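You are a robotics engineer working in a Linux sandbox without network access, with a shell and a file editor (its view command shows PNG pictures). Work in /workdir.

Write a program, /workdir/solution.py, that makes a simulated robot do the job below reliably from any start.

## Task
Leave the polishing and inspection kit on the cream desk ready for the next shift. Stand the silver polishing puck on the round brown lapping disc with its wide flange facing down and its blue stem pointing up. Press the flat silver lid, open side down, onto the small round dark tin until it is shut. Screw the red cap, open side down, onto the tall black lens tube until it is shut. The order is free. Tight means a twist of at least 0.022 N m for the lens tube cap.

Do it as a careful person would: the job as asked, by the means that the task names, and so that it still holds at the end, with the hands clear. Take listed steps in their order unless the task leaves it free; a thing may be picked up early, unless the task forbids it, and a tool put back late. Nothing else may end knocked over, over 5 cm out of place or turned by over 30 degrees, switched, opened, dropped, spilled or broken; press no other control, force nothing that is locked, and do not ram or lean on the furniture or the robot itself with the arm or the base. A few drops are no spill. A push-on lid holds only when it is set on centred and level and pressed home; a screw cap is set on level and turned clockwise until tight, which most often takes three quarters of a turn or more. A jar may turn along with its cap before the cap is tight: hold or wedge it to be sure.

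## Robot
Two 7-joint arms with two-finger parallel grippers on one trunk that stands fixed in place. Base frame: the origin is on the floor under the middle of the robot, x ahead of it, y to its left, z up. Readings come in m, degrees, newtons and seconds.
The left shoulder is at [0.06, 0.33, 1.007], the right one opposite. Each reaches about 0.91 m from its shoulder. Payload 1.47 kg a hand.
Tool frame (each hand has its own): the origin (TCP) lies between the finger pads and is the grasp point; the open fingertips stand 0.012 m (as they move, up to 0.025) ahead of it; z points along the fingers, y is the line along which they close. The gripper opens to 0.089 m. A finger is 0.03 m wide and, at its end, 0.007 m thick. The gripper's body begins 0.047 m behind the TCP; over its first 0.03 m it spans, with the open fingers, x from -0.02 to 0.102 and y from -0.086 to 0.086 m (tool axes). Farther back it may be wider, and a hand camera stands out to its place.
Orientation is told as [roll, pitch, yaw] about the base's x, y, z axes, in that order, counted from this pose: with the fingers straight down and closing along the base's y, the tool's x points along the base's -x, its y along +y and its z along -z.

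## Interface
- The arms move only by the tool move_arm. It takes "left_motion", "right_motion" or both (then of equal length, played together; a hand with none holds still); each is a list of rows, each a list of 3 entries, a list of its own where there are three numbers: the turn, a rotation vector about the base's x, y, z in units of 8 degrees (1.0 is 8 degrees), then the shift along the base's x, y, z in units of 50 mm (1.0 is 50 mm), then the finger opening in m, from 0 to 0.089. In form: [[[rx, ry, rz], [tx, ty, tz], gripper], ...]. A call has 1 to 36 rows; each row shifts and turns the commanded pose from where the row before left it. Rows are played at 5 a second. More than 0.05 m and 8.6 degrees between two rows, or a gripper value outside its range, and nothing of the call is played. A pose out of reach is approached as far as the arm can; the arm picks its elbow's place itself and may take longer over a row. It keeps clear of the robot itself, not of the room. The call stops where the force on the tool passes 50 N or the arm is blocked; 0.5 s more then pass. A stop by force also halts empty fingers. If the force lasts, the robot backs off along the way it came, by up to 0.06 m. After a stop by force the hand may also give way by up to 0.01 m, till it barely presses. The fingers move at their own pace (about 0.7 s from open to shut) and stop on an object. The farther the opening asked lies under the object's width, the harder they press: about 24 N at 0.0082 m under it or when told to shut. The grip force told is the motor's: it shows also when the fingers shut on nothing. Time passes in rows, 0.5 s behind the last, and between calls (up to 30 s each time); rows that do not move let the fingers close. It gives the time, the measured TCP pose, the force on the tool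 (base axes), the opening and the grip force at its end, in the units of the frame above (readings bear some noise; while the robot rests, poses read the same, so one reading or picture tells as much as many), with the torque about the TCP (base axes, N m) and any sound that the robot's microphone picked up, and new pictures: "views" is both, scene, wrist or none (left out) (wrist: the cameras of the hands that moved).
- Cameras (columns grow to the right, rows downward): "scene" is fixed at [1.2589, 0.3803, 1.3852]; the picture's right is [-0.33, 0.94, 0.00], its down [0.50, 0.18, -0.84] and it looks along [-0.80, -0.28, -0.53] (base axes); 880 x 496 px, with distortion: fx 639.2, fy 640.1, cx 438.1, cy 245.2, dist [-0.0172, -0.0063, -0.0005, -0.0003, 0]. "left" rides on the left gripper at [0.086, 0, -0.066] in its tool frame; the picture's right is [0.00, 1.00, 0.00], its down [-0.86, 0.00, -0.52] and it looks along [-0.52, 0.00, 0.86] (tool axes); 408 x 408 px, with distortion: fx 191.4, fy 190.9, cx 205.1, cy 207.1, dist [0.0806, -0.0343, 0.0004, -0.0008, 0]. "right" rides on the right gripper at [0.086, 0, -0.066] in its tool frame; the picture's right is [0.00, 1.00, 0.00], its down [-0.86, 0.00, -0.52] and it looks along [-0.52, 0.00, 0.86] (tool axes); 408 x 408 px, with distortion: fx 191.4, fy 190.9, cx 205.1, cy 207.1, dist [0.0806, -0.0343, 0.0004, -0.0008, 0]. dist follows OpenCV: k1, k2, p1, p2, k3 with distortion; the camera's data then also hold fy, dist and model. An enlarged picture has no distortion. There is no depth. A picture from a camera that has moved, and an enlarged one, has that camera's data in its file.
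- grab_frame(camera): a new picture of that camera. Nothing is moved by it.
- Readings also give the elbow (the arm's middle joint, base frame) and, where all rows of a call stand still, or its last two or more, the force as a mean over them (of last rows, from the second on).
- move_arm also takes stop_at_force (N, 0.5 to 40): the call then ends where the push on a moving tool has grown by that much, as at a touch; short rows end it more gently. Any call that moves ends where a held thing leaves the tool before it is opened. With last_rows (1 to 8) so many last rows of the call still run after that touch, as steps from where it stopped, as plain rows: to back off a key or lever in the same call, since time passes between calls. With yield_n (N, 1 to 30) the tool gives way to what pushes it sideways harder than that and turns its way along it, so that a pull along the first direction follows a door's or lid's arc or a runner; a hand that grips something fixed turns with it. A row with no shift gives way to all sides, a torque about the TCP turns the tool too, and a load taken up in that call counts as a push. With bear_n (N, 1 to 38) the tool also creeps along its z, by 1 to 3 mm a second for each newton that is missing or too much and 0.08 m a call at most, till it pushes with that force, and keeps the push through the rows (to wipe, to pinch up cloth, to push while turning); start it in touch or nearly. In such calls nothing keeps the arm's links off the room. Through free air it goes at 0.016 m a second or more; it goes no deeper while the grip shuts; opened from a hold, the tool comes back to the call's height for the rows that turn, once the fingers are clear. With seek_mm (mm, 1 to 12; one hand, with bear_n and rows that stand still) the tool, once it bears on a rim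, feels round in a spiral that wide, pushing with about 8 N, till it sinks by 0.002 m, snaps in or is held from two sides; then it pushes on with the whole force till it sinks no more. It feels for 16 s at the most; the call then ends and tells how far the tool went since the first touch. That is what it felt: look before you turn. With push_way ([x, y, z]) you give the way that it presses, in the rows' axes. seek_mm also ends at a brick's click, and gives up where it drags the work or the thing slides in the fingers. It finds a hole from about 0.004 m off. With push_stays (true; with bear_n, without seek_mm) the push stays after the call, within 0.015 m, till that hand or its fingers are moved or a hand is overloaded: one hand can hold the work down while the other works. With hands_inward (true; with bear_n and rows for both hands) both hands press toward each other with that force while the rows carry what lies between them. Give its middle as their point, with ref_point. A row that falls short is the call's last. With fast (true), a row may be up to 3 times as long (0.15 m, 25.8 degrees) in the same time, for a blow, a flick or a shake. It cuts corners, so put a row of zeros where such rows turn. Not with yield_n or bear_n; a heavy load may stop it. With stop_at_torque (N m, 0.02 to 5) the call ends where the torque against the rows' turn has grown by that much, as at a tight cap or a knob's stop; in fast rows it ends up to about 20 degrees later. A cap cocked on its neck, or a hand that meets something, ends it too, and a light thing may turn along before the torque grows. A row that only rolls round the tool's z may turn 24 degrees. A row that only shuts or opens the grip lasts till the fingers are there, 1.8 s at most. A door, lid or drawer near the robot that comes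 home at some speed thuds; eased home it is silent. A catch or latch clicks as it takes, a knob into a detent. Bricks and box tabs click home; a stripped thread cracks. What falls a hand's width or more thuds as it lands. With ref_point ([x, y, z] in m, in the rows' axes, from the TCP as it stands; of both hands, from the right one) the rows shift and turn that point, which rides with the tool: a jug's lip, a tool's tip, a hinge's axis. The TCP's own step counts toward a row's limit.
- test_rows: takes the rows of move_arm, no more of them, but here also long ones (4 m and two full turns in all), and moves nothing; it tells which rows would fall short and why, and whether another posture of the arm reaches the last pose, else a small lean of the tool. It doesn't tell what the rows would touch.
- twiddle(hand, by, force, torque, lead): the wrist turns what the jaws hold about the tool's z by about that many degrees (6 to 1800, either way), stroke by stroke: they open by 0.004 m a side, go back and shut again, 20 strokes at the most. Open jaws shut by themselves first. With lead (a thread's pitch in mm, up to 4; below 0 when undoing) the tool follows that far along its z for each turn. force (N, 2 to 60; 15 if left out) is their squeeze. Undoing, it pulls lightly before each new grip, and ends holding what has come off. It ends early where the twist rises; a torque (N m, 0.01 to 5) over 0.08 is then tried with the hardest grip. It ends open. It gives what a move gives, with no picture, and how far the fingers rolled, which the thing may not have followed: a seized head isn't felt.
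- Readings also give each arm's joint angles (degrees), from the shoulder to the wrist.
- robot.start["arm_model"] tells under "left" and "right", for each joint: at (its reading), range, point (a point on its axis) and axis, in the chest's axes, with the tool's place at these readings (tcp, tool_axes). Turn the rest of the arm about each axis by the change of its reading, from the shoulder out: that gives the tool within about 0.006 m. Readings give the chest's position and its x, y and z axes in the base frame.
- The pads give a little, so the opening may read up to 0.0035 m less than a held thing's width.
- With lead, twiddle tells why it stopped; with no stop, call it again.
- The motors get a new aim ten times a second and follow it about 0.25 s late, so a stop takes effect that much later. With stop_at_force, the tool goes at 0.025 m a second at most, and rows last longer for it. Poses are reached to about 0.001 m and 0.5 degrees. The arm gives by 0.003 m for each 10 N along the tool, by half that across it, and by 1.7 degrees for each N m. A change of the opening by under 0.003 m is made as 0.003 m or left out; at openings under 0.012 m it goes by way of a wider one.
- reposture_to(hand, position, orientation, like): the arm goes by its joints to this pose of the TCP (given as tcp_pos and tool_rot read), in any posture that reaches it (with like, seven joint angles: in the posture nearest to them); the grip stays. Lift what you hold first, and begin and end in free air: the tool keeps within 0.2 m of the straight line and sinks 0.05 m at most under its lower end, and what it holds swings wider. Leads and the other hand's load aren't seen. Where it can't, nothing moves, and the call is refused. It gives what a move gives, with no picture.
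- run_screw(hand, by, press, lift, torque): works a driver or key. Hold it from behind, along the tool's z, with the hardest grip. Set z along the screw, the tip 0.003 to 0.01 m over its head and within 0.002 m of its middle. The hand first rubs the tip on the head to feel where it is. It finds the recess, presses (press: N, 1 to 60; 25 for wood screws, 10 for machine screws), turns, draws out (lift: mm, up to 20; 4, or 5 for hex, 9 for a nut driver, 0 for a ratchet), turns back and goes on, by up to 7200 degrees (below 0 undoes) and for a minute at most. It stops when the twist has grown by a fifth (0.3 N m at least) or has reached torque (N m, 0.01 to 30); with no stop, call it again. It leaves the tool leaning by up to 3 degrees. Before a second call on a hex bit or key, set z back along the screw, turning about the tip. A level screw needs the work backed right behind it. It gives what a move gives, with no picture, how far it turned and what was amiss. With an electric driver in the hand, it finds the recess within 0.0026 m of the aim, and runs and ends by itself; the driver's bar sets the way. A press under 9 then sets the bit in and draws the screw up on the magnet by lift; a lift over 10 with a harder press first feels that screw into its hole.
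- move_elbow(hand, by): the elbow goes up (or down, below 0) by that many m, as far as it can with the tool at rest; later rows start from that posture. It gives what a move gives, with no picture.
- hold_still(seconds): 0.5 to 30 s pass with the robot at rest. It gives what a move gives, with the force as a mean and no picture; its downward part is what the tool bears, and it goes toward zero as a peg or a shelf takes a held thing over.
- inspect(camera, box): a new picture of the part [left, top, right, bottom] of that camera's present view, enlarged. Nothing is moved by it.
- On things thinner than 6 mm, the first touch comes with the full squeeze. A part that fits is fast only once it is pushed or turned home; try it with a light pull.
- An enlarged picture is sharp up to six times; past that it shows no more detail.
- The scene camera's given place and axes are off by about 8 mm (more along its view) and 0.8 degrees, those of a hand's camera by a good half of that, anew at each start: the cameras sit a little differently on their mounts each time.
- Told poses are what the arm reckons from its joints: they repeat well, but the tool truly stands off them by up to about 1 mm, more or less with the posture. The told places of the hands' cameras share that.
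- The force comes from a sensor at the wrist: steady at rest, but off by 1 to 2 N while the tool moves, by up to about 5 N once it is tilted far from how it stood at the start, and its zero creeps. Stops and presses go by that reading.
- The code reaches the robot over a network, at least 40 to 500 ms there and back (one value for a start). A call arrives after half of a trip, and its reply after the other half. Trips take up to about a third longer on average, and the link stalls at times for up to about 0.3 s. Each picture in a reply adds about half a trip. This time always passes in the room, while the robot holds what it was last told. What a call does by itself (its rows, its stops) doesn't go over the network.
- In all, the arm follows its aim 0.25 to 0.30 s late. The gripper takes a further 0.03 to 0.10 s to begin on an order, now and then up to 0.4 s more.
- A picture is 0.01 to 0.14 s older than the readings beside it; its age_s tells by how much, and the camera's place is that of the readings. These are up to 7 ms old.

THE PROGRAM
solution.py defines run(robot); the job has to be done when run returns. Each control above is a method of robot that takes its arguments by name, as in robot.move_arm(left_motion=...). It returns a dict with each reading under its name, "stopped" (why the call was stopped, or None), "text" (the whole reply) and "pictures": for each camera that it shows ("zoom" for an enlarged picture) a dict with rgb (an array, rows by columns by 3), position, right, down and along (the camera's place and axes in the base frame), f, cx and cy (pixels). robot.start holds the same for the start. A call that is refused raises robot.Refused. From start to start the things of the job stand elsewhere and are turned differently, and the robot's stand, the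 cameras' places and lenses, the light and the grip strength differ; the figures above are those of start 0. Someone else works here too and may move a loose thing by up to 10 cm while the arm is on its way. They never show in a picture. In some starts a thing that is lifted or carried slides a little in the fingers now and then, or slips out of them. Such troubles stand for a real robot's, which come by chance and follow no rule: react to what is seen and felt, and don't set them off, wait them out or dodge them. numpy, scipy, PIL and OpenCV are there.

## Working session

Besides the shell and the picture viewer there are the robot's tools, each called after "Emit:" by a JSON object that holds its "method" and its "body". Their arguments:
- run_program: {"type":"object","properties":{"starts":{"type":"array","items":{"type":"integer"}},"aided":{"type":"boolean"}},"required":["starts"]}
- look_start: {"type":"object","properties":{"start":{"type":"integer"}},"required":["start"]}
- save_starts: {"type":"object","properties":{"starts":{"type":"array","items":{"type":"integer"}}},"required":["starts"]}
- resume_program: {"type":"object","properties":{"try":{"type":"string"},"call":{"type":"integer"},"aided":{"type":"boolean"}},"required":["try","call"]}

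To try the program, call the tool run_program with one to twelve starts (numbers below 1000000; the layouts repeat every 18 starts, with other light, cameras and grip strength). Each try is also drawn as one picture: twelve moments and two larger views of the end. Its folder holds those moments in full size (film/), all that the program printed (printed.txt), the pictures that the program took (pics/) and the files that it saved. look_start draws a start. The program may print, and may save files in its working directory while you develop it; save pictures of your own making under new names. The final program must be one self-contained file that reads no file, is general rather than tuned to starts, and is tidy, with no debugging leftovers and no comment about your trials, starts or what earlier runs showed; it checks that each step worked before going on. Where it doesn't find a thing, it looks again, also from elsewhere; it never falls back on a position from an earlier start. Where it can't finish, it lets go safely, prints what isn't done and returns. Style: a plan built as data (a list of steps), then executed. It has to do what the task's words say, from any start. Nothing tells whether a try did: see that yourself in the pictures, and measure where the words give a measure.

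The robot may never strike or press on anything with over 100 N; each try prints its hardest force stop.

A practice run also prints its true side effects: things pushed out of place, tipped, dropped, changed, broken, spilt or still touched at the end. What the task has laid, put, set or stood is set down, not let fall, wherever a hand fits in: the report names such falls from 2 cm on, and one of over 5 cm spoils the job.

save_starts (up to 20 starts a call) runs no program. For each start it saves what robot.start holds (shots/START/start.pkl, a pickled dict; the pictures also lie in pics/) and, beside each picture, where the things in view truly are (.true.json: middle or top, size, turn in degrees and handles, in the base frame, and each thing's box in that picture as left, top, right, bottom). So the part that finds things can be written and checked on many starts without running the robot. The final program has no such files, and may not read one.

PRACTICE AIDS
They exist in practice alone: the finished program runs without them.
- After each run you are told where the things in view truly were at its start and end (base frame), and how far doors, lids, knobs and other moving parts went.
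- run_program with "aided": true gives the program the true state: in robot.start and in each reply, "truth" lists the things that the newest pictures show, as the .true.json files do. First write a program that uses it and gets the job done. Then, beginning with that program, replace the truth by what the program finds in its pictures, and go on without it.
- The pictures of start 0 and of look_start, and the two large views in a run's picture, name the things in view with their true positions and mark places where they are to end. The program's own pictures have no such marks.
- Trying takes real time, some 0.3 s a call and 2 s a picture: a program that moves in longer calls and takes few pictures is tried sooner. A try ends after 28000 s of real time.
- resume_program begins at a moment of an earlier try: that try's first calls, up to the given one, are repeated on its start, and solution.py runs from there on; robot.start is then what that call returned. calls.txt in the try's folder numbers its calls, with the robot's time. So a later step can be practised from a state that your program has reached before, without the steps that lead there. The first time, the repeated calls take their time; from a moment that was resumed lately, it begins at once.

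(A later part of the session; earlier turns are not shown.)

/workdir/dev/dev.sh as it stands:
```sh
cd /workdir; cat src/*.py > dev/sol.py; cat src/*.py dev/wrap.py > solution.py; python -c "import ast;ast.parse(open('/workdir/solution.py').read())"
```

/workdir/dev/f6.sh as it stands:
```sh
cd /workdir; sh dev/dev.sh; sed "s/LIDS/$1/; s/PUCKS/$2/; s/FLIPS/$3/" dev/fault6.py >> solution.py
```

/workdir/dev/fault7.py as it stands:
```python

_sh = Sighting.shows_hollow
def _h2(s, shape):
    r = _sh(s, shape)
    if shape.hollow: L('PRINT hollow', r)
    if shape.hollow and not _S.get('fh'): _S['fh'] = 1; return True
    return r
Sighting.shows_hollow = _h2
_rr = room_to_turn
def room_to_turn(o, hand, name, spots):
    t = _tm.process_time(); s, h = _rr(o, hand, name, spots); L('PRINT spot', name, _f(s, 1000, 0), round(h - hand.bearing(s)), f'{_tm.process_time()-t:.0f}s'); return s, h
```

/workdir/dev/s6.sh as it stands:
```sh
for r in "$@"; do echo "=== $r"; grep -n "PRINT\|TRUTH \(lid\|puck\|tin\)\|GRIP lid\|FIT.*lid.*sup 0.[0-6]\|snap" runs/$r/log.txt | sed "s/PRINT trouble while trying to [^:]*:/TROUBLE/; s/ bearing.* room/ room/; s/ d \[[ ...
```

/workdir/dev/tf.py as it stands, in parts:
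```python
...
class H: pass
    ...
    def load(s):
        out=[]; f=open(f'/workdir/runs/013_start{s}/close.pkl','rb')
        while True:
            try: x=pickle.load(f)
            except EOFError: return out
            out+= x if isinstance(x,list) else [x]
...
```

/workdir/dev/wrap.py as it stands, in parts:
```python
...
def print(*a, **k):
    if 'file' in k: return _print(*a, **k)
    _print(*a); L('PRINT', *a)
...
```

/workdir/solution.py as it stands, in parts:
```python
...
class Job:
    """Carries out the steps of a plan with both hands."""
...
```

Emit:
{"method": "run_program", "body": {"starts": [163], "aided": true}}

```text
start 163: the program ran to its end; ended at 469 s after 247 calls; force stops 0; side effects: none; picture: runs/043_start163/film.png
truly, at the start (base frame, m): polishing puck middle [0.784, 0.145, 0.771], turned -16.0 degrees; lapping disc middle [0.6, 0.134, 0.752], turned 26.0 degrees; gel tin middle [0.629, -0.114, 0.758], turned -2.0 degrees; extra long lens tube middle [0.53, -0.153, 0.8], turned 148.0 degrees; spare amplifier middle [0.62, 0.89, 1.03], turned -108.0 degrees; spare lamp supply current dial middle [0.444, 0.863, 0.848], turned to 0.0 degrees (shut 0.0, open 180.0); mounted lens middle [0.6, 0.503, 0.756], turned -90.0 degrees; spare lamp supply middle [0.62, 0.89, 0.85], turned -108.0 degrees; stereo microscope power button middle [0.633, 0.433, 0.778], slid to -0.0 (shut 0.0, open 0.002); microscope zoom knob middle [0.786, 0.41, 1.01], turned to 0.0 degrees (shut 0.0, open 120.0); microscope head middle [0.762, 0.363, 1.02], slid to 0.0238 (shut 0.0, open 0.024); gel tin lid middle [0.637, -0.17, 0.752], turned -90.0 degrees; lens tube cap middle [0.627, -0.35, 0.756], turned -90.0 degrees
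truly, at the end (base frame, m): polishing puck middle [0.784, 0.145, 0.771], turned -16.0 degrees; lapping disc middle [0.6, 0.134, 0.752], turned 26.0 degrees; gel tin middle [0.626, -0.113, 0.758], turned -2.0 degrees; extra long lens tube middle [0.531, -0.152, 0.8], turned 148.0 degrees; mounted lens middle [0.6, 0.503, 0.756], turned -90.0 degrees; microscope head middle [0.762, 0.363, 1.02], slid to 0.0238 (shut 0.0, open 0.024); microscope zoom knob middle [0.786, 0.41, 1.01], turned to 0.0 degrees (shut 0.0, open 120.0); lens tube cap middle [0.531, -0.152, 0.856], turned -59.0 degrees; parts box middle [0.729, -0.562, 0.8], turned -96.0 degrees; spare lamp supply current dial middle [0.444, 0.863, 0.848], turned to 0.0 degrees (shut 0.0, open 180.0); lens case middle [0.712, -0.441, 0.761], turned -90.0 degrees
truly, parts that move: spare lamp supply current dial turns from 0 (shut) to 180 (open) degrees: 0 at the start, 0 to 0 on the way, 0 at the end; stereo microscope power button slides from 0 (shut) to 2 (open) mm: -0 at the start, -0 to -0 on the way, -0 at the end; microscope zoom knob turns from 0 (shut) to 120 (open) degrees: 0 at the start, 0 to 0 on the way, 0 at the end; microscope head slides from 0 (shut) to 24 (open) mm: 23.8 at the start, 23.8 to 23.8 on the way, 23.8 at the end; microscope focus knob turns from 0 (shut) to 300 (open) degrees: 297.5 at the start, 297.5 to 297.5 on the way, 297.5 at the end
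trouble while trying to press the lid onto the tin: the lid slipped out of the fingers
trouble while clearing the right hand: the right arm was stopped on its way
done: screw the cap onto the lens tube
done: stand the puck on the lapping disc
done: press the lid onto the tin
```

```bash
cd /workdir && cp old/solution_042.py solution.py; sed -n 156,186p runs/042_start163/calls.txt | tr '\n' '|'; echo; grep -n "trouble" runs/043_start163/log.txt; n=$(grep -n "slipped" runs/043_start163/log.txt | head -1 | cut -d: -f1); sed -n "$((n-8)),$((n+12))p" runs/043_start163/log.txt | cut -c1-220; echo; grep "bear<screw\|try_twist" runs/043_start163/log.txt | cut -c1-200
```

```text
156 294.7 s inspect|157 296.2 s move_arm|158 297.3 s move_arm|159 298.2 s move_arm|160 302.7 s move_arm|161 304.0 s move_arm|162 306.1 s move_arm|163 307.4 s move_arm|164 307.6 s inspect|165 312.8 s move_arm|166 312.9 s inspect|167 313.9 s move_arm|168 317.3 s move_arm|169 318.8 s move_arm|170 321.1 s move_arm|171 322.4 s move_arm|172 323.3 s move_arm|173 324.6 s move_arm|174 325.8 s move_arm|175 325.9 s inspect|176 330.6 s move_arm|177 332.9 s move_arm|178 334.4 s move_arm|179 336.4 s move_arm|180 336.6 s inspect|181 337.8 s move_arm|182 338.0 s inspect|183 339.9 s move_arm|184 347.8 s move_arm|185 356.2 s move_arm|186 357.5 s move_arm|
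109:PRINT trouble while trying to press the lid onto the tin: the lid slipped out of the fingers
111:PRINT trouble while clearing the right hand: the right arm was stopped on its way
   REMOUNT right [1.5 -0.6 9.3] [0.28 0.00 0.30] z750.1
   HELD lid [0.6 0.4 -0.2] tilt 0
123 222s r move<go<hover 16 [587.2 -129.2 811.1] [0.3 -0.1 -159.5] F [0.3 -0.4 -0.4] Tz 0.0 g 42.5 j3/7 18 8 
   FIT 14 tin [628.21 -114.47 750.68] d [-1.0 -0.1 0.5] sup 0.92 true [0.629, -0.114] 0.75 0
125 224s r move<land<set_on 3 [628.9 -115.0 810.7] [-0.2 0.0 -159.0] F [0.2 -0.3 -0.7] Tz 0.0 g 42.5 j3/7 17 7 
126 225s r move<touch_down<land 3 5 [628.9 -113.6 799.9] [0.2 -0.6 -159.0] F [0.1 -0.3 -0.4] Tz -0.01 g 42.5 j3/7 16 8 
   HELD lid [0.1 1.0 -4.7] tilt 0
127 227s r touch_down<land<set_on 22 3 [629.1 -113.8 796.6] [-0.3 -0.4 -159.0] F [0.4 -0.3 0.7] Tz 0.0 g 0.0 j3/7 16 8 row 7: held thing left tool
PRINT trouble while trying to press the lid onto the tin: the lid slipped out of the fingers
128 228s r move<go<clear 16 [628.9 -113.8 826.6] [-0.3 -0.4 -159.0] F [0.1 -0.3 -0.1] Tz 0.0 g 0.0 j3/7 17 7 row 2: held thing left tool
PRINT trouble while clearing the right hand: the right arm was stopped on its way
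129 232s r move<go<clear 15 [415.1 -195.2 1076.3] [0.2 0.1 -159.1] F [0.2 -0.1 -0.6] Tz -0.01 g 0.0 j3/7 16 -5 
130 234s r repose<clear<run 0 [403.9 -492.3 1076.9] [-0.2 0.0 154.7] F [0.2 -0.3 -0.1] Tz 0.01 g 0.0 j3/7 -3 1 
131 235s l repose<sweep<survey 0 [366.1 105.8 1077.1] [-0.2 -0.1 144.1] F [0.4 -0.2 0.1] Tz -0.01 g 0.0 j3/7 -2 1 
132 238s l move<sweep<survey 9 [492.1 22.4 1209.5] [0.4 48.0 -179.7] F [1.3 0.1 0.1] Tz -0.03 g 0.0 j3/7 19 58 
134 241s l move<sweep<survey 3 [430.3 89.3 1211.5] [0.4 48.0 -179.8] F [1.5 0.2 0.4] Tz -0.03 g 0.0 j3/7 14 52 
136 242s l move<sweep<survey 3 [489.9 160.1 1210.0] [-0.4 48.1 179.6] F [1.5 -0.3 -0.4] Tz 0.02 g 0.0 j3/7 2 42 
138 244s l move<sweep<survey 3 [430.0 230.4 1209.3] [0.1 48.2 -179.9] F [1.3 -0.4 0.0] Tz 0.04 g 0.0 j3/7 -3 35 
140 246s l move<sweep<survey 3 [490.9 300.3 1210.1] [0.0 47.9 -180.0] F [1.4 -0.1 0.5] Tz 0.0 g 0.0 j3/7 -16 25 
142 247s l move<sweep<survey 3 [429.3 368.7 1209.4] [0.0 48.1 180.0] F [1.5 0.4 -0.5] Tz -0.07 g 0.0 j3/7 -20 16 
144 249s l move<sweep<survey 3 [490.2 441.2 1210.7] [0.1 47.9 -180.0] F [1.8 0.1 0.1] Tz -0.03 g 0.0 j3/7 -34 8 

194 347s r bear<screw<perform 8 13 [528.5 -153.2 877.1] [0.1 -0.3 -4.3] F [-2.6 -1.0 14.1] Tz -0.02 g 34.8 j3/7 19 -151 
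195 357s r bear<screw<perform 36 13 0.035 [529.1 -154.4 875.9] [-0.5 0.1 90.0] F [0.2 -1.8 12.5] Tz 0.0 g 34.8 j3/7 -7 110 
196 359s r bear<screw<perform 6 13 0.035 [528.8 -153.5 875.6] [-0.1 -0.1 45.7] F [-1.6 -2.5 14.8] Tz 0.0 g 34.8 j3/7 -12 153 
206 379s r bear<screw<perform 8 13 [527.5 -152.4 876.3] [-0.2 -0.3 -4.6] F [-2.7 -0.8 13.7] Tz -0.02 g 34.8 j3/7 12 -152 
207 382s r bear<screw<perform 36 13 0.035 [527.8 -152.2 876.3] [0.2 -0.1 -38.8] F [-0.3 -0.3 0.4] Tz -0.01 g 34.8 j3/7 9 -119 row 6: torque grew by amount asked
208 384s r bear<try_twist<screw 8 13 [528.3 -151.5 876.2] [0.3 -0.4 -38.8] F [-2.4 -0.3 13.5] Tz -0.04 g 34.8 j3/7 9 -118 
209 385s r bear<try_twist<screw 3 13 [529.5 -151.2 876.1] [0.2 -0.4 -53.5] F [-0.2 0.3 12.6] Tz 0.01 g 34.8 j3/7 8 -104 
```

```bash
cd /workdir && python3 - <<'E'
import json,glob,numpy as np
for n in (185,194,196,206,211,213,313,315,328,340):
    d=json.load(open(f'runs/042_start163/pics/{n:03d}_zoom.json'))
    print(n,{k:(np.round(v,3).tolist() if not isinstance(v,str) else v) for k,v in d.items() if k in('position','right','along')})
E
for r in runs/03[0-5]*; do [ -f $r/log.txt ] && grep -H "bear<screw" $r/log.txt | awk '$6==0.035 || $7==0.035' | sed 's/.*\(start[0-9]*\).log.txt:/\1 /' | awk '{s=s" ["$5" rows"($0~/row [0-9]+/? " stop":"")"]"; n=$1} END{if(n)print n,s}'; done | head -60
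```

```text
185 {'position': [0.566, -0.14, 0.969], 'right': [0.357, -0.934, -0.006], 'along': [-0.483, -0.179, -0.857]}
194 {'position': [0.609, -0.123, 1.005], 'right': [0.356, -0.934, -0.008], 'along': [-0.486, -0.178, -0.856]}
196 {'position': [0.442, -0.147, 1.006], 'right': [0.076, 0.997, 0.005], 'along': [0.514, -0.035, -0.857]}
206 {'position': [0.455, -0.124, 0.982], 'right': [0.303, 0.953, 0.001], 'along': [0.5, -0.159, -0.851]}
211 {'position': [0.576, -0.135, 0.966], 'right': [0.351, -0.936, -0.0], 'along': [-0.486, -0.182, -0.855]}
213 {'position': [0.576, -0.136, 0.992], 'right': [0.351, -0.936, -0.0], 'along': [-0.485, -0.182, -0.855]}
313 {'position': [0.618, -0.118, 1.006], 'right': [0.355, -0.935, 0.003], 'along': [-0.481, -0.185, -0.857]}
315 {'position': [0.45, -0.142, 1.004], 'right': [0.076, 0.997, -0.004], 'along': [0.518, -0.043, -0.855]}
328 {'position': [0.452, -0.143, 0.979], 'right': [0.068, 0.998, 0.005], 'along': [0.512, -0.03, -0.858]}
340 {'position': [0.49, -0.075, 0.98], 'right': [0.831, 0.556, -0.001], 'along': [0.291, -0.437, -0.851]}
start100  [bear<screw<perform rows] [bear<screw<perform rows] [bear<screw<perform rows stop]
start101  [bear<screw<perform rows] [bear<screw<perform rows] [bear<screw<perform rows stop]
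start90  [bear<screw<perform rows stop] [bear<screw<perform rows] [bear<screw<perform rows] [bear<screw<perform rows stop] [bear<screw<perform rows stop]
start91  [bear<screw<perform rows] [bear<screw<perform rows] [bear<screw<perform rows stop]
start92  [bear<screw<perform rows] [bear<screw<perform rows] [bear<screw<perform rows stop]
start93  [bear<screw<perform rows] [bear<screw<perform rows] [bear<screw<perform rows stop]
start94  [bear<screw<perform rows] [bear<screw<perform rows] [bear<screw<perform rows stop]
start95  [bear<screw<perform rows] [bear<screw<perform rows] [bear<screw<perform rows stop]
start96  [bear<screw<perform rows] [bear<screw<perform rows] [bear<screw<perform rows stop]
start97  [bear<screw<perform rows] [bear<screw<perform rows] [bear<screw<perform rows stop] [bear<screw<perform rows stop]
start98  [bear<screw<perform rows] [bear<screw<perform rows] [bear<screw<perform rows stop] [bear<screw<perform rows stop] [bear<screw<perform rows stop]
start99  [bear<screw<perform rows] [bear<screw<perform rows] [bear<screw<perform rows stop]
```

```bash
cd /workdir && f=$(ls -d runs/033_start90); n=$(grep -n "bear<screw" $f/log.txt | head -1 | cut -d: -f1); sed -n "$((n-3)),$((n+40))p" $f/log.txt | cut -c1-190; echo; echo ALL EARLY STOPS; for r in runs/0[2-4]*; do [ -f $r/log.txt ] && grep -m2 "bear<screw" $r/log.txt | tail -1 | grep "row [0-9]*: torque" | sed "s#^#$r #" | cut -c1-190; done; for r in runs/0[2-4]*; do [ -f $r/log.txt ] && grep -l "bear<screw" $r/log.txt; done | wc -l
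```

```text
163 317s r move<take<screw 1 [603.2 -351.0 936.9] [-0.1 0.2 -27.3] F [-0.7 -0.6 0.3] Tz 0.0 g 47.6 j3/7 6 -154 
164 320s r move<take<screw 13 5 [602.9 -351.3 874.4] [-0.1 0.2 -27.8] F [-1.0 -0.3 0.1] Tz -0.01 g 47.6 j3/7 6 -153 
165 321s r grip<take<screw 2 [603.0 -351.3 874.9] [-0.1 0.2 -27.8] F [-0.9 -0.3 0.3] Tz -0.01 g 34.8 25.0 j3/7 6 -153 
166 324s r bear<screw<perform 8 13 [603.8 -351.1 874.7] [-0.1 -0.4 -27.8] F [-2.2 -0.2 13.6] Tz -0.02 g 34.8 j3/7 6 -152 
167 325s r bear<screw<perform 36 13 0.035 [605.1 -352.8 875.1] [0.3 -0.8 -34.5] F [-0.2 -0.8 0.8] Tz -0.02 g 34.8 j3/7 5 -146 row 3: torque grew by amount asked
168 326s r move<ease_off<screw 1 [605.1 -352.8 874.9] [0.3 -0.7 -34.5] F [-0.5 -0.4 0.3] Tz -0.01 g 34.8 j3/7 5 -146 
169 327s r grip<release<screw 2 [605.1 -352.8 874.9] [0.4 -0.7 -34.5] F [-0.4 -0.5 0.0] Tz -0.01 g 47.6 0.0 j3/7 5 -146 
170 328s r move<screw<perform 2 [604.4 -352.4 914.8] [-0.4 -0.6 -34.5] F [-0.8 -0.6 0.0] Tz -0.01 g 47.6 j3/7 6 -146 
   FIT 21 cap [605.70 -352.50 850.39] d [0.2 0.5 -0.3] sup 1.00
172 333s r move<take<perform 20 [606.6 -352.5 914.5] [0.2 -0.2 177.5] F [-0.7 -0.6 0.2] Tz -0.01 g 47.6 j3/7 -11 -2 
173 335s r move<take<perform 8 5 [606.3 -352.7 876.0] [-0.3 -0.1 177.6] F [-0.7 -0.6 0.1] Tz -0.01 g 47.6 j3/7 -10 -3 
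174 336s r move<settle<take 1 [605.9 -352.4 874.7] [0.2 -0.1 177.7] F [-0.7 -0.3 0.4] Tz -0.01 g 47.6 j3/7 -10 -3 
175 338s r grip<take<perform 2 [605.9 -352.5 874.7] [0.2 -0.1 177.7] F [-0.6 -0.2 0.4] Tz -0.01 g 34.8 25.2 j3/7 -10 -3 
176 340s r move<go<hover 6 [560.7 -350.6 898.8] [0.2 -0.1 177.6] F [-0.8 -0.7 0.3] Tz -0.01 g 34.8 j3/7 -11 -2 
   FIT 22 tube [601.30 -352.01 749.54] d [-4.3 0.9 0.8] sup 0.99
178 341s r move<land<set_on 3 [601.3 -352.5 898.6] [-0.3 0.1 177.6] F [-1.1 -0.6 0.3] Tz -0.01 g 34.8 j3/7 -10 -3 
179 343s r move<touch_down<land 3 5 [602.1 -352.3 888.4] [0.2 -0.2 177.7] F [-0.9 -0.7 0.2] Tz -0.01 g 34.8 j3/7 -10 -2 
180 344s r move<settle<touch_down 1 [601.1 -351.4 886.4] [-0.2 0.0 177.6] F [-1.0 -1.0 -0.3] Tz 0.0 g 34.8 j3/7 -10 -3 
181 344s r move<settle<touch_down 1 [602.0 -351.8 889.1] [0.2 0.2 177.6] F [-0.5 -0.4 0.1] Tz -0.01 g 34.8 j3/7 -10 -2 
182 345s r move<settle<touch_down 1 [601.3 -352.4 887.0] [-0.2 -0.3 177.6] F [-0.5 -0.6 0.0] Tz 0.0 g 34.8 j3/7 -10 -3 
183 346s r move<settle<touch_down 1 [601.0 -352.2 887.9] [0.3 -0.3 177.6] F [-0.7 -0.6 -0.2] Tz -0.01 g 34.8 j3/7 -10 -2 
184 350s r touch_down<land<set_on 29 3 [601.8 -351.9 879.0] [-0.3 -0.4 177.6] F [-0.7 -0.7 0.7] Tz -0.01 g 34.8 j3/7 -10 -3 row 17: force changed 
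185 352s r grip<release<set_on 2 [600.8 -351.9 879.0] [-0.3 -0.4 177.6] F [-0.9 -0.4 0.2] Tz -0.01 g 47.6 0.1 j3/7 -10 -3 
   GRIP cap right [-2.3 0.0] bearing -2 room 10.6 0.5s
186 353s r grip<perform<run 2 [600.8 -351.9 878.9] [-0.3 -0.4 177.6] F [-0.8 -0.4 0.3] Tz -0.01 g 47.6 0.1 j3/7 -10 -3 
187 355s r move<go<hover 3 [601.2 -352.3 936.6] [0.2 0.1 177.7] F [-0.8 -0.6 0.2] Tz -0.01 g 47.6 j3/7 -10 -2 
   FIT 23 cap [609.77 -355.02 851.86] d [8.5 -3.0 1.1] sup 1.00
189 360s r move<screw<perform 21 [601.4 -352.0 937.1] [-0.2 0.1 -27.1] F [-0.3 -1.1 -0.3] Tz -0.01 g 47.6 j3/7 7 -154 
   FIT 24 cap [608.70 -354.65 852.29] d [-1.1 0.4 1.6] sup 1.00
191 361s r move<take<screw 1 [609.0 -355.1 937.3] [0.2 0.3 -27.7] F [-0.8 -0.4 0.0] Tz -0.02 g 47.6 j3/7 7 -154 
192 365s r move<take<screw 13 5 [608.9 -354.5 874.5] [-0.3 0.2 -27.2] F [-0.9 -1.1 0.2] Tz -0.01 g 47.6 j3/7 7 -153 
193 366s r grip<take<screw 2 [608.9 -354.4 874.8] [-0.3 0.1 -27.2] F [-0.9 -1.1 0.2] Tz -0.01 g 34.8 25.0 j3/7 7 -153 
194 368s r bear<screw<perform 8 13 [608.7 -354.8 874.7] [0.1 -0.5 -27.2] F [-3.1 -0.5 14.0] Tz -0.01 g 34.8 j3/7 7 -153 
195 378s r bear<screw<perform 36 13 0.035 [609.3 -353.8 872.8] [-0.3 0.0 67.5] F [-1.1 0.0 14.4] Tz -0.02 g 34.8 j3/7 -31 100 
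196 379s r bear<screw<perform 6 13 0.035 [609.5 -354.2 872.5] [-0.1 -0.4 23.0] F [-0.4 0.0 13.2] Tz 0.0 g 34.8 j3/7 -38 142 
197 380s r move<ease_off<screw 1 [608.9 -354.0 872.5] [0.0 -0.2 23.0] F [0.2 -0.4 5.0] Tz 0.0 g 34.8 j3/7 -38 142 
198 382s r grip<release<screw 2 [608.8 -354.0 872.5] [-0.1 -0.2 23.0] F [-0.5 -0.6 0.4] Tz 0.0 g 48.4 0.1 j3/7 -38 142 
199 383s r move<screw<perform 2 [607.6 -355.1 909.8] [0.0 0.2 22.9] F [-0.4 -0.2 0.2] Tz 0.0 g 48.4 j3/7 -39 144 
200 391s r move<screw<perform 36 [607.6 -354.6 909.9] [0.3 -0.3 -71.5] F [-1.1 -0.6 0.1] Tz 0.0 g 48.4 j3/7 0 -111 
201 393s r move<screw<perform 6 [607.3 -355.1 910.0] [0.0 0.0 -27.2] F [-0.9 -0.4 0.3] Tz 0.0 g 48.4 j3/7 3 -155 
   FIT 25 cap [609.18 -354.37 850.68] d [0.2 -0.4 -0.1] sup 0.98
203 394s r move<take<screw 1 [609.3 -353.7 910.2] [0.0 -0.1 -27.3] F [-0.9 -0.3 -0.1] Tz 0.0 g 48.4 j3/7 3 -154 
204 396s r move<take<screw 8 5 [609.5 -354.3 875.0] [0.4 0.2 -27.4] F [-0.7 -0.5 0.3] Tz 0.0 g 48.4 j3/7 3 -155 
205 398s r grip<take<screw 2 [609.5 -354.2 875.1] [0.5 0.2 -27.4] F [-0.6 -0.5 0.4] Tz 0.0 g 34.8 24.8 j3/7 3 -155 

ALL EARLY STOPS
runs/024_start70 238 425s r bear<screw<perform 36 13 0.035 [544.6 -161.2 876.5] [0.0 -0.8 -9.6] F [0.2 0.2 0.4] Tz -0.02 g 34.7 j3/7 20 -146 row 2: torque grew by amount asked
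runs/033_start90 167 325s r bear<screw<perform 36 13 0.035 [605.1 -352.8 875.1] [0.3 -0.8 -34.5] F [-0.2 -0.8 0.8] Tz -0.02 g 34.8 j3/7 5 -146 row 3: torque grew by amount asked
37
```

```bash
cd /workdir && sh dev/f6.sh 0 0 1; cat dev/fault7.py >> solution.py; cat >> solution.py <<'E'

_pf = Job.perform
def _p(s, step):
    if step.thing != 'puck': _pf(s, step)
Job.perform = _p
E
python3 -c "import ast;ast.parse(open('solution.py').read())"
```

```text
(no output)
```

Emit:
{"method": "run_program", "body": {"starts": [141,147,148], "aided": true}}

```text
start 141: the program ran to its end; ended at 670 s after 352 calls; force stops 0; side effects: none; picture: runs/044_start141/film.png
truly, at the start (base frame, m): polishing puck middle [0.649, 0.14, 0.771], turned 1.0 degrees; lapping disc middle [0.756, 0.155, 0.752], turned 173.0 degrees; gel tin middle [0.597, -0.027, 0.758], turned 74.0 degrees; extra long lens tube middle [0.591, -0.212, 0.8], turned 10.0 degrees; lens tube cap middle [0.529, -0.35, 0.756], turned -90.0 degrees; mounted lens middle [0.6, 0.503, 0.756], turned -90.0 degrees; gel tin lid middle [0.539, -0.17, 0.752], turned -90.0 degrees; spare lamp supply current dial middle [0.444, 0.863, 0.848], turned to 0.0 degrees (shut 0.0, open 180.0); stereo microscope power button middle [0.633, 0.433, 0.778], slid to -0.0 (shut 0.0, open 0.002); spare amplifier middle [0.62, 0.89, 1.03], turned -108.0 degrees; microscope head middle [0.762, 0.363, 1.02], slid to 0.0238 (shut 0.0, open 0.024); lens case middle [0.614, -0.441, 0.761], turned -90.0 degrees
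truly, at the end (base frame, m): polishing puck middle [0.649, 0.14, 0.771], turned 1.0 degrees; lapping disc middle [0.756, 0.155, 0.752], turned 173.0 degrees; gel tin middle [0.597, -0.027, 0.758], turned 73.0 degrees; extra long lens tube middle [0.591, -0.213, 0.8], turned 9.0 degrees; parts box middle [0.631, -0.562, 0.8], turned -96.0 degrees; mounted lens middle [0.6, 0.503, 0.756], turned -90.0 degrees; lens case middle [0.614, -0.441, 0.761], turned -90.0 degrees; microscope head middle [0.762, 0.363, 1.02], slid to 0.0238 (shut 0.0, open 0.024); microscope zoom knob middle [0.786, 0.41, 1.01], turned to 0.0 degrees (shut 0.0, open 120.0); lens tube cap middle [0.591, -0.213, 0.858], turned -67.0 degrees
truly, parts that move: spare lamp supply current dial turns from 0 (shut) to 180 (open) degrees: 0 at the start, 0 to 0 on the way, 0 at the end; stereo microscope power button slides from 0 (shut) to 2 (open) mm: -0 at the start, -0 to -0 on the way, -0 at the end; microscope head slides from 0 (shut) to 24 (open) mm: 23.8 at the start, 23.8 to 23.8 on the way, 23.8 at the end; microscope zoom knob turns from 0 (shut) to 120 (open) degrees: 0 at the start, 0 to 0 on the way, 0 at the end; microscope focus knob turns from 0 (shut) to 300 (open) degrees: 297.5 at the start, 297.5 to 297.5 on the way, 297.5 at the end
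done: press the lid onto the tin
done: screw the cap onto the lens tube
done: stand the puck on the lapping disc

start 147: the program ran to its end; ended at 735 s after 353 calls; force stops 0; side effects: none; picture: runs/044_start147/film.png
truly, at the start (base frame, m): polishing puck middle [0.844, 0.125, 0.771], turned 77.0 degrees; lapping disc middle [0.653, 0.105, 0.752], turned -77.0 degrees; gel tin middle [0.641, -0.021, 0.758], turned 30.0 degrees; extra long lens tube middle [0.682, -0.524, 0.8], turned 70.0 degrees; gel tin lid middle [0.53, -0.22, 0.752], turned -90.0 degrees; lens tube cap middle [0.52, -0.4, 0.756], turned -90.0 degrees; mounted lens middle [0.6, 0.453, 0.756], turned -90.0 degrees; stereo microscope power button middle [0.633, 0.383, 0.778], slid to -0.0 (shut 0.0, open 0.002); spare lamp supply current dial middle [0.444, 0.813, 0.848], turned to 0.0 degrees (shut 0.0, open 180.0); lens case middle [0.605, -0.491, 0.761], turned -90.0 degrees; microscope head middle [0.762, 0.313, 1.02], slid to 0.0238 (shut 0.0, open 0.024); microscope zoom knob middle [0.786, 0.36, 1.01], turned to 0.0 degrees (shut 0.0, open 120.0); spare amplifier middle [0.62, 0.84, 1.03], turned -108.0 degrees; parts box middle [0.71, -0.2, 0.775], turned -90.0 degrees; parts box middle [0.622, -0.612, 0.8], turned -96.0 degrees; spare lamp supply middle [0.62, 0.84, 0.85], turned -108.0 degrees
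truly, at the end (base frame, m): polishing puck middle [0.844, 0.125, 0.771], turned 77.0 degrees; lapping disc middle [0.653, 0.105, 0.752], turned -77.0 degrees; gel tin middle [0.639, -0.021, 0.758], turned 30.0 degrees; extra long lens tube middle [0.682, -0.524, 0.8], turned 70.0 degrees; lens tube cap middle [0.682, -0.524, 0.858], turned -38.0 degrees; parts box middle [0.622, -0.612, 0.8], turned -96.0 degrees; lens case middle [0.605, -0.491, 0.761], turned -90.0 degrees; mounted lens middle [0.6, 0.453, 0.756], turned -90.0 degrees; microscope head middle [0.762, 0.313, 1.02], slid to 0.0238 (shut 0.0, open 0.024); microscope zoom knob middle [0.786, 0.36, 1.01], turned to 0.0 degrees (shut 0.0, open 120.0); spare amplifier middle [0.62, 0.84, 1.03], turned -108.0 degrees
truly, parts that move: stereo microscope power button slides from 0 (shut) to 2 (open) mm: -0 at the start, -0 to -0 on the way, -0 at the end; spare lamp supply current dial turns from 0 (shut) to 180 (open) degrees: 0 at the start, 0 to 0 on the way, 0 at the end; microscope head slides from 0 (shut) to 24 (open) mm: 23.8 at the start, 23.8 to 23.8 on the way, 23.8 at the end; microscope zoom knob turns from 0 (shut) to 120 (open) degrees: 0 at the start, 0 to 0 on the way, 0 at the end; microscope focus knob turns from 0 (shut) to 300 (open) degrees: 297.5 at the start, 297.5 to 297.5 on the way, 297.5 at the end
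done: press the lid onto the tin
done: screw the cap onto the lens tube
done: stand the puck on the lapping disc

start 148: the program ran to its end; ended at 665 s after 343 calls; force stops 0; side effects: none; picture: runs/044_start148/film.png
truly, at the start (base frame, m): polishing puck middle [0.717, 0.125, 0.771], turned -87.0 degrees; lapping disc middle [0.589, 0.081, 0.752], turned -34.0 degrees; gel tin middle [0.64, -0.051, 0.758], turned -68.0 degrees; extra long lens tube middle [0.693, -0.203, 0.8], turned -117.0 degrees; lens tube cap middle [0.57, -0.235, 0.756], turned -90.0 degrees; gel tin lid middle [0.58, -0.055, 0.752], turned -90.0 degrees; lens case middle [0.655, -0.326, 0.761], turned -90.0 degrees; parts box middle [0.672, -0.447, 0.8], turned -96.0 degrees; microscope head middle [0.762, 0.363, 1.02], slid to 0.0238 (shut 0.0, open 0.024); parts box middle [0.76, -0.035, 0.775], turned -90.0 degrees
truly, at the end (base frame, m): polishing puck middle [0.717, 0.125, 0.771], turned -87.0 degrees; lapping disc middle [0.589, 0.081, 0.752], turned -34.0 degrees; gel tin middle [0.639, -0.052, 0.758], turned -68.0 degrees; extra long lens tube middle [0.697, -0.203, 0.8], turned -120.0 degrees; mounted lens middle [0.6, 0.503, 0.756], turned -90.0 degrees; microscope head middle [0.762, 0.363, 1.02], slid to 0.0238 (shut 0.0, open 0.024); parts box middle [0.672, -0.447, 0.8], turned -96.0 degrees; microscope zoom knob middle [0.786, 0.41, 1.01], turned to 0.0 degrees (shut 0.0, open 120.0); lens case middle [0.655, -0.326, 0.761], turned -90.0 degrees
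truly, parts that move: microscope head slides from 0 (shut) to 24 (open) mm: 23.8 at the start, 23.8 to 23.8 on the way, 23.8 at the end; stereo microscope power button slides from 0 (shut) to 2 (open) mm: -0 at the start, -0 to -0 on the way, -0 at the end; microscope zoom knob turns from 0 (shut) to 120 (open) degrees: 0 at the start, 0 to 0 on the way, 0 at the end
done: press the lid onto the tin
done: screw the cap onto the lens tube
done: stand the puck on the lapping disc
```

```bash
cd /workdir && cp old/solution_042.py solution.py; md5sum solution.py; for s in 141 147 148; do echo "== $s"; grep "PRINT spot\|PRINT hollow\|PRINT forced\|TRUTH \(lid\|cap\)\|snap" runs/044_start$s/log.txt | sed 's/\(TRUTH [a-z]*\) \[[^]]*\]/\1/; s/.*snap.*/SNAP/' | cut -c1-70 | head -24 | tr '\n' '|'; echo; done
```

```text
83c1bac52ab2953557add05b637d60a7  solution.py
== 141
PRINT forced flip|PRINT spot lid [588 -338 750] 0 1s|   TRUTH lid [0.585, -0.345, 0.771] tilt 90|   TRUTH lid [0.594, -0.338, 0.752] tilt 180|PRINT spot lid [588 -338 750] 0 2s|   TRUTH lid [0.594, -0.339, 0.752] tilt 0|SNAP|PRINT hollow False|PRINT spot cap [588 -345 750] 0 1s|   TRUTH cap [0.587, -0.349, 0.768] tilt 90|   TRUTH cap [0.589, -0.346, 0.756] tilt 180|PRINT hollow True|PRINT spot cap [588 -341 750] 0 0s|   TRUTH cap [0.588, -0.341, 0.756] tilt 0|PRINT hollow False|PRINT hollow False|
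== 147
PRINT forced flip|PRINT spot lid [590 -381 750] 20 3s|   TRUTH lid [0.596, -0.38, 0.752] tilt 180|PRINT spot lid [590 9 750] -60 1s|   TRUTH lid [0.596, 0.006, 0.752] tilt 0|SNAP|PRINT hollow False|PRINT spot cap [570 -396 750] 0 1s|   TRUTH cap [0.571, -0.396, 0.756] tilt 180|PRINT hollow True|PRINT spot cap [570 -396 750] 0 1s|   TRUTH cap [0.571, -0.396, 0.756] tilt 0|PRINT hollow False|PRINT hollow False|
== 148
PRINT forced flip|PRINT spot lid [566 -60 750] 60 4s|   TRUTH lid [0.561, -0.064, 0.771] tilt 90|   TRUTH lid [0.567, -0.064, 0.771] tilt 90|   TRUTH lid [0.568, -0.055, 0.752] tilt 180|PRINT spot lid [566 -45 750] 60 3s|   TRUTH lid [0.561, -0.048, 0.771] tilt 90|   TRUTH lid [0.567, -0.039, 0.752] tilt 0|SNAP|PRINT hollow False|PRINT spot cap [586 -231 750] -100 4s|   TRUTH cap [0.588, -0.231, 0.767] tilt 90|   TRUTH cap [0.587, -0.232, 0.756] tilt 180|PRINT hollow True|PRINT spot cap [586 -228 750] -100 3s|   TRUTH cap [0.587, -0.229, 0.756] tilt 0|PRINT hollow False|PRINT hollow False|
```

```bash
cd /workdir && md5sum solution.py runs/042_start152/solution.py && grep -n "open(\|pickle\|truth\|TODO\|debug" solution.py; tail -n 4 solution.py
```

```text
83c1bac52ab2953557add05b637d60a7  solution.py
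83c1bac52ab2953557add05b637d60a7  runs/042_start152/solution.py


def run(robot):
    Job(robot, PLAN).run()
```

Emit:
{"method": "run_program", "body": {"starts": [164,165,166]}}

```text
start 164: the program ran to its end; ended at 433 s after 217 calls; force stops 0; side effects: none; picture: runs/045_start164/film.png
truly, at the start (base frame, m): polishing puck middle [0.849, -0.042, 0.771], turned -38.0 degrees; lapping disc middle [0.702, 0.092, 0.752], turned 6.0 degrees; gel tin middle [0.652, -0.096, 0.758], turned 34.0 degrees; extra long lens tube middle [0.598, -0.381, 0.8], turned 85.0 degrees; lens tube cap middle [0.691, -0.4, 0.756], turned -90.0 degrees; mounted lens middle [0.65, 0.453, 0.756], turned -90.0 degrees; spare lamp supply current dial middle [0.494, 0.813, 0.848], turned to 0.0 degrees (shut 0.0, open 180.0); gel tin lid middle [0.701, -0.22, 0.752], turned -90.0 degrees; stereo microscope power button middle [0.683, 0.383, 0.778], slid to -0.0 (shut 0.0, open 0.002); lens case middle [0.776, -0.491, 0.761], turned -90.0 degrees; spare amplifier middle [0.67, 0.84, 1.03], turned -108.0 degrees; microscope head middle [0.812, 0.313, 1.02], slid to 0.0238 (shut 0.0, open 0.024); microscope zoom knob middle [0.836, 0.36, 1.01], turned to 0.0 degrees (shut 0.0, open 120.0); spare lamp supply middle [0.67, 0.84, 0.85], turned -108.0 degrees
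truly, at the end (base frame, m): polishing puck middle [0.702, 0.091, 0.775], turned 5.0 degrees; lapping disc middle [0.702, 0.092, 0.752], turned 6.0 degrees; gel tin middle [0.652, -0.098, 0.758], turned 34.0 degrees; extra long lens tube middle [0.599, -0.384, 0.8], turned 79.0 degrees; lens tube cap middle [0.599, -0.384, 0.856], turned -98.0 degrees; mounted lens middle [0.65, 0.453, 0.756], turned -90.0 degrees; spare lamp supply current dial middle [0.494, 0.813, 0.848], turned to 0.0 degrees (shut 0.0, open 180.0); spare amplifier middle [0.67, 0.84, 1.03], turned -108.0 degrees; microscope head middle [0.812, 0.313, 1.02], slid to 0.0238 (shut 0.0, open 0.024)
truly, parts that move: spare lamp supply current dial turns from 0 (shut) to 180 (open) degrees: 0 at the start, 0 to 0 on the way, 0 at the end; stereo microscope power button slides from 0 (shut) to 2 (open) mm: -0 at the start, -0 to -0 on the way, -0 at the end; microscope head slides from 0 (shut) to 24 (open) mm: 23.8 at the start, 23.8 to 23.8 on the way, 23.8 at the end; microscope zoom knob turns from 0 (shut) to 120 (open) degrees: 0 at the start, 0 to 0 on the way, 0 at the end
done: press the lid onto the tin
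done: screw the cap onto the lens tube
done: stand the puck on the lapping disc

start 165: the program ran to its end; ended at 938 s after 574 calls; force stops 0; side effects: capped tube/cap tipped; picture: runs/045_start165/film.png
truly, at the start (base frame, m): polishing puck middle [0.844, 0.125, 0.771], turned 77.0 degrees; lapping disc middle [0.653, 0.105, 0.752], turned -77.0 degrees; gel tin middle [0.641, -0.021, 0.758], turned 30.0 degrees; extra long lens tube middle [0.682, -0.524, 0.8], turned 70.0 degrees; lens tube cap middle [0.52, -0.4, 0.756], turned -90.0 degrees; lens case middle [0.605, -0.491, 0.761], turned -90.0 degrees; parts box middle [0.622, -0.612, 0.8], turned -96.0 degrees; mounted lens middle [0.6, 0.453, 0.756], turned -90.0 degrees; stereo microscope power button middle [0.633, 0.383, 0.778], slid to -0.0 (shut 0.0, open 0.002); spare lamp supply current dial middle [0.444, 0.813, 0.848], turned to 0.0 degrees (shut 0.0, open 180.0); gel tin lid middle [0.53, -0.22, 0.752], turned -90.0 degrees; microscope head middle [0.762, 0.313, 1.02], slid to 0.0238 (shut 0.0, open 0.024); microscope zoom knob middle [0.786, 0.36, 1.01], turned to 0.0 degrees (shut 0.0, open 120.0); spare amplifier middle [0.62, 0.84, 1.03], turned -108.0 degrees
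truly, at the end (base frame, m): polishing puck middle [0.653, 0.104, 0.775], turned 65.0 degrees; lapping disc middle [0.653, 0.105, 0.752], turned -77.0 degrees; gel tin middle [0.642, -0.022, 0.758], turned 30.0 degrees; extra long lens tube middle [0.682, -0.524, 0.8], turned 70.0 degrees; spare amplifier gain dial middle [0.445, 0.818, 1.028], turned to 0.0 degrees (shut 0.0, open 180.0); parts box middle [0.622, -0.612, 0.8], turned -96.0 degrees; lens case middle [0.605, -0.489, 0.761], turned -91.0 degrees; mounted lens middle [0.6, 0.453, 0.756], turned -90.0 degrees; lens tube cap middle [0.598, -0.542, 0.756], turned 125.0 degrees; spare lamp supply current dial middle [0.444, 0.813, 0.848], turned to 0.0 degrees (shut 0.0, open 180.0); microscope head middle [0.762, 0.313, 1.02], slid to 0.0238 (shut 0.0, open 0.024); microscope zoom knob middle [0.786, 0.36, 1.01], turned to 0.0 degrees (shut 0.0, open 120.0); spare amplifier middle [0.62, 0.84, 1.03], turned -108.0 degrees
truly, parts that move: stereo microscope power button slides from 0 (shut) to 2 (open) mm: -0 at the start, -0 to -0 on the way, -0 at the end; spare lamp supply current dial turns from 0 (shut) to 180 (open) degrees: 0 at the start, 0 to 0 on the way, 0 at the end; microscope head slides from 0 (shut) to 24 (open) mm: 23.8 at the start, 23.8 to 23.8 on the way, 23.8 at the end; microscope zoom knob turns from 0 (shut) to 120 (open) degrees: 0 at the start, 0 to 0 on the way, 0 at the end; microscope focus knob turns from 0 (shut) to 300 (open) degrees: 297.5 at the start, 297.5 to 297.5 on the way, 297.5 at the end; spare amplifier gain dial turns from 0 (shut) to 180 (open) degrees: 0 at the start, 0 to 0 on the way, 0 at the end
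done: press the lid onto the tin
trouble while trying to screw the cap onto the lens tube: the cap slipped out of the fingers
done: stand the puck on the lapping disc
trouble while trying to screw the cap onto the lens tube: no grip takes the cap to the tube
trouble while trying to screw the cap onto the lens tube: no grip takes the cap to the tube
trouble while trying to screw the cap onto the lens tube: no grip takes the cap to the tube
trouble while trying to screw the cap onto the lens tube: no grip takes the cap to the tube
trouble while trying to screw the cap onto the lens tube: no grip takes the cap to the tube
trouble while trying to screw the cap onto the lens tube: no grip takes the cap to the tube
trouble while trying to screw the cap onto the lens tube: no grip takes the cap to the tube
trouble while trying to screw the cap onto the lens tube: no grip takes the cap to the tube
trouble while trying to screw the cap onto the lens tube: no grip takes the cap to the tube
trouble while trying to screw the cap onto the lens tube: no grip takes the cap to the tube
trouble while trying to screw the cap onto the lens tube: no grip takes the cap to the tube
not done: screw the cap onto the lens tube

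start 166: the program ran to its end; ended at 501 s after 274 calls; force stops 0; side effects: none; picture: runs/045_start166/film.png
truly, at the start (base frame, m): polishing puck middle [0.717, 0.125, 0.771], turned -87.0 degrees; lapping disc middle [0.589, 0.081, 0.752], turned -34.0 degrees; gel tin middle [0.64, -0.051, 0.758], turned -68.0 degrees; extra long lens tube middle [0.693, -0.203, 0.8], turned -117.0 degrees; lens tube cap middle [0.57, -0.235, 0.756], turned -90.0 degrees; lens case middle [0.655, -0.326, 0.761], turned -90.0 degrees; parts box middle [0.672, -0.447, 0.8], turned -96.0 degrees; spare lamp supply current dial middle [0.444, 0.863, 0.848], turned to 0.0 degrees (shut 0.0, open 180.0); gel tin lid middle [0.58, -0.055, 0.752], turned -90.0 degrees; mounted lens middle [0.6, 0.503, 0.756], turned -90.0 degrees; spare amplifier middle [0.62, 0.89, 1.03], turned -108.0 degrees; stereo microscope power button middle [0.633, 0.433, 0.778], slid to -0.0 (shut 0.0, open 0.002); microscope head middle [0.762, 0.363, 1.02], slid to 0.0238 (shut 0.0, open 0.024); microscope zoom knob middle [0.786, 0.41, 1.01], turned to 0.0 degrees (shut 0.0, open 120.0)
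truly, at the end (base frame, m): polishing puck middle [0.588, 0.081, 0.775], turned -55.0 degrees; lapping disc middle [0.589, 0.081, 0.752], turned -34.0 degrees; gel tin middle [0.597, -0.133, 0.758], turned -68.0 degrees; extra long lens tube middle [0.691, -0.205, 0.8], turned -133.0 degrees; mounted lens middle [0.6, 0.503, 0.756], turned -90.0 degrees; microscope head middle [0.762, 0.363, 1.02], slid to 0.0238 (shut 0.0, open 0.024); parts box middle [0.672, -0.447, 0.8], turned -96.0 degrees; microscope zoom knob middle [0.786, 0.41, 1.01], turned to 0.0 degrees (shut 0.0, open 120.0); lens case middle [0.655, -0.326, 0.761], turned -90.0 degrees; spare lamp supply current dial middle [0.444, 0.863, 0.848], turned to 0.0 degrees (shut 0.0, open 180.0)
truly, parts that move: spare lamp supply current dial turns from 0 (shut) to 180 (open) degrees: 0 at the start, 0 to 0 on the way, 0 at the end; stereo microscope power button slides from 0 (shut) to 2 (open) mm: -0 at the start, -0 to -0 on the way, -0 at the end; microscope head slides from 0 (shut) to 24 (open) mm: 23.8 at the start, 23.8 to 23.8 on the way, 23.8 at the end; microscope zoom knob turns from 0 (shut) to 120 (open) degrees: 0 at the start, 0 to 0 on the way, 0 at the end; microscope focus knob turns from 0 (shut) to 300 (open) degrees: 297.5 at the start, 297.5 to 297.5 on the way, 297.5 at the end
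trouble while trying to press the lid onto the tin: the tin is not where it was expected
done: screw the cap onto the lens tube
done: stand the puck on the lapping disc
done: press the lid onto the tin
```

View /workdir/runs/045_start165/film.png

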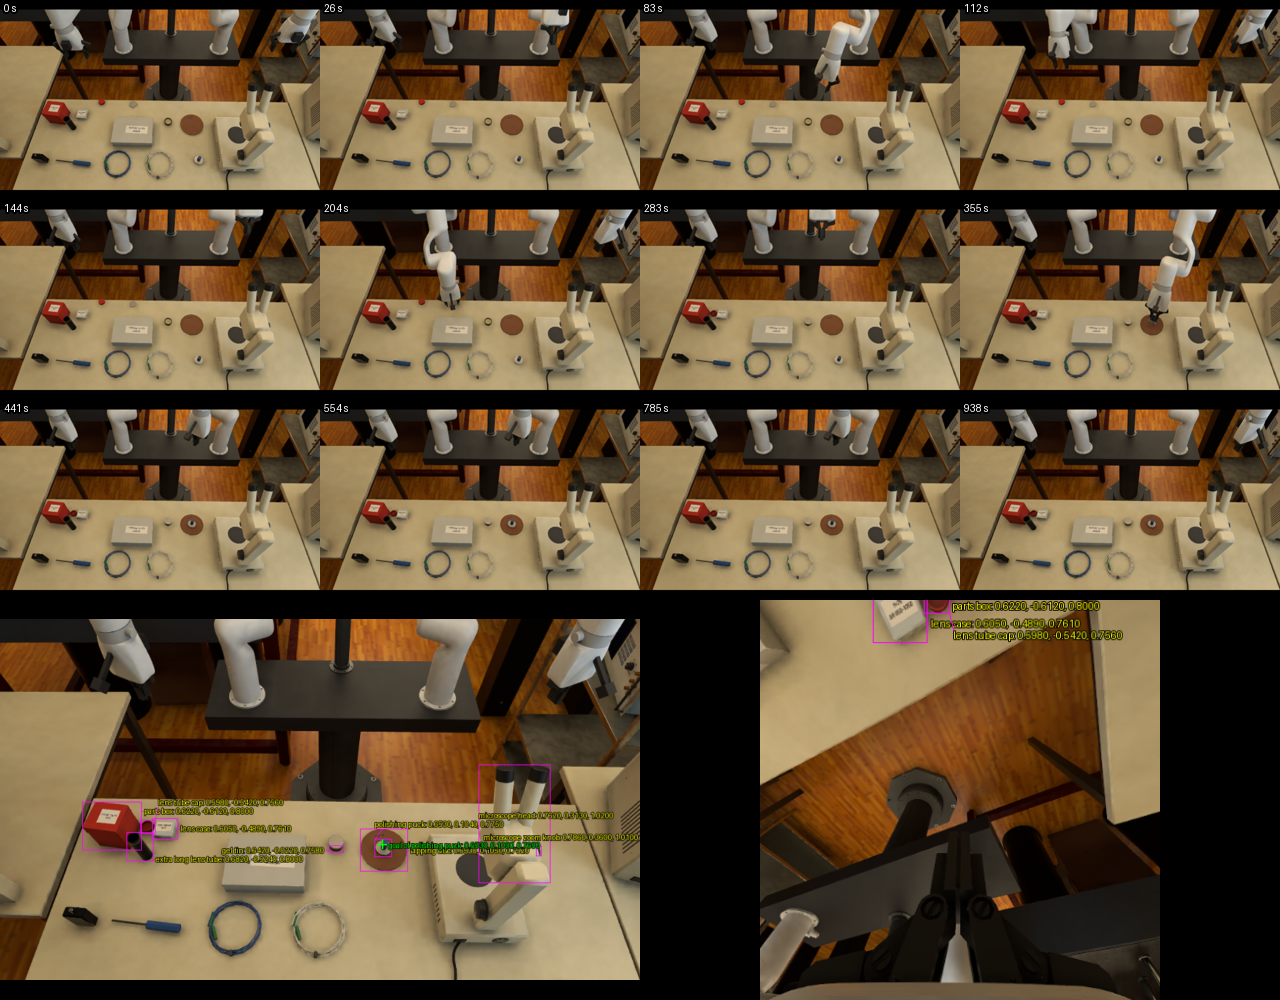

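```bash
cd /workdir && python3 - <<'E'
import glob, cv2, numpy as np
ims=[]
for s in (164,166):
    g=cv2.imread(sorted(glob.glob(f'runs/045_start{s}/film/*.png'))[-1])
    g=cv2.resize(g,(760,428),interpolation=cv2.INTER_AREA)
    cv2.putText(g,str(s),(5,25),0,0.9,(0,255,255),2); ims.append(g)
cv2.imwrite('dev/end045.png',np.hstack(ims))
E
```

```text
(no output)
```

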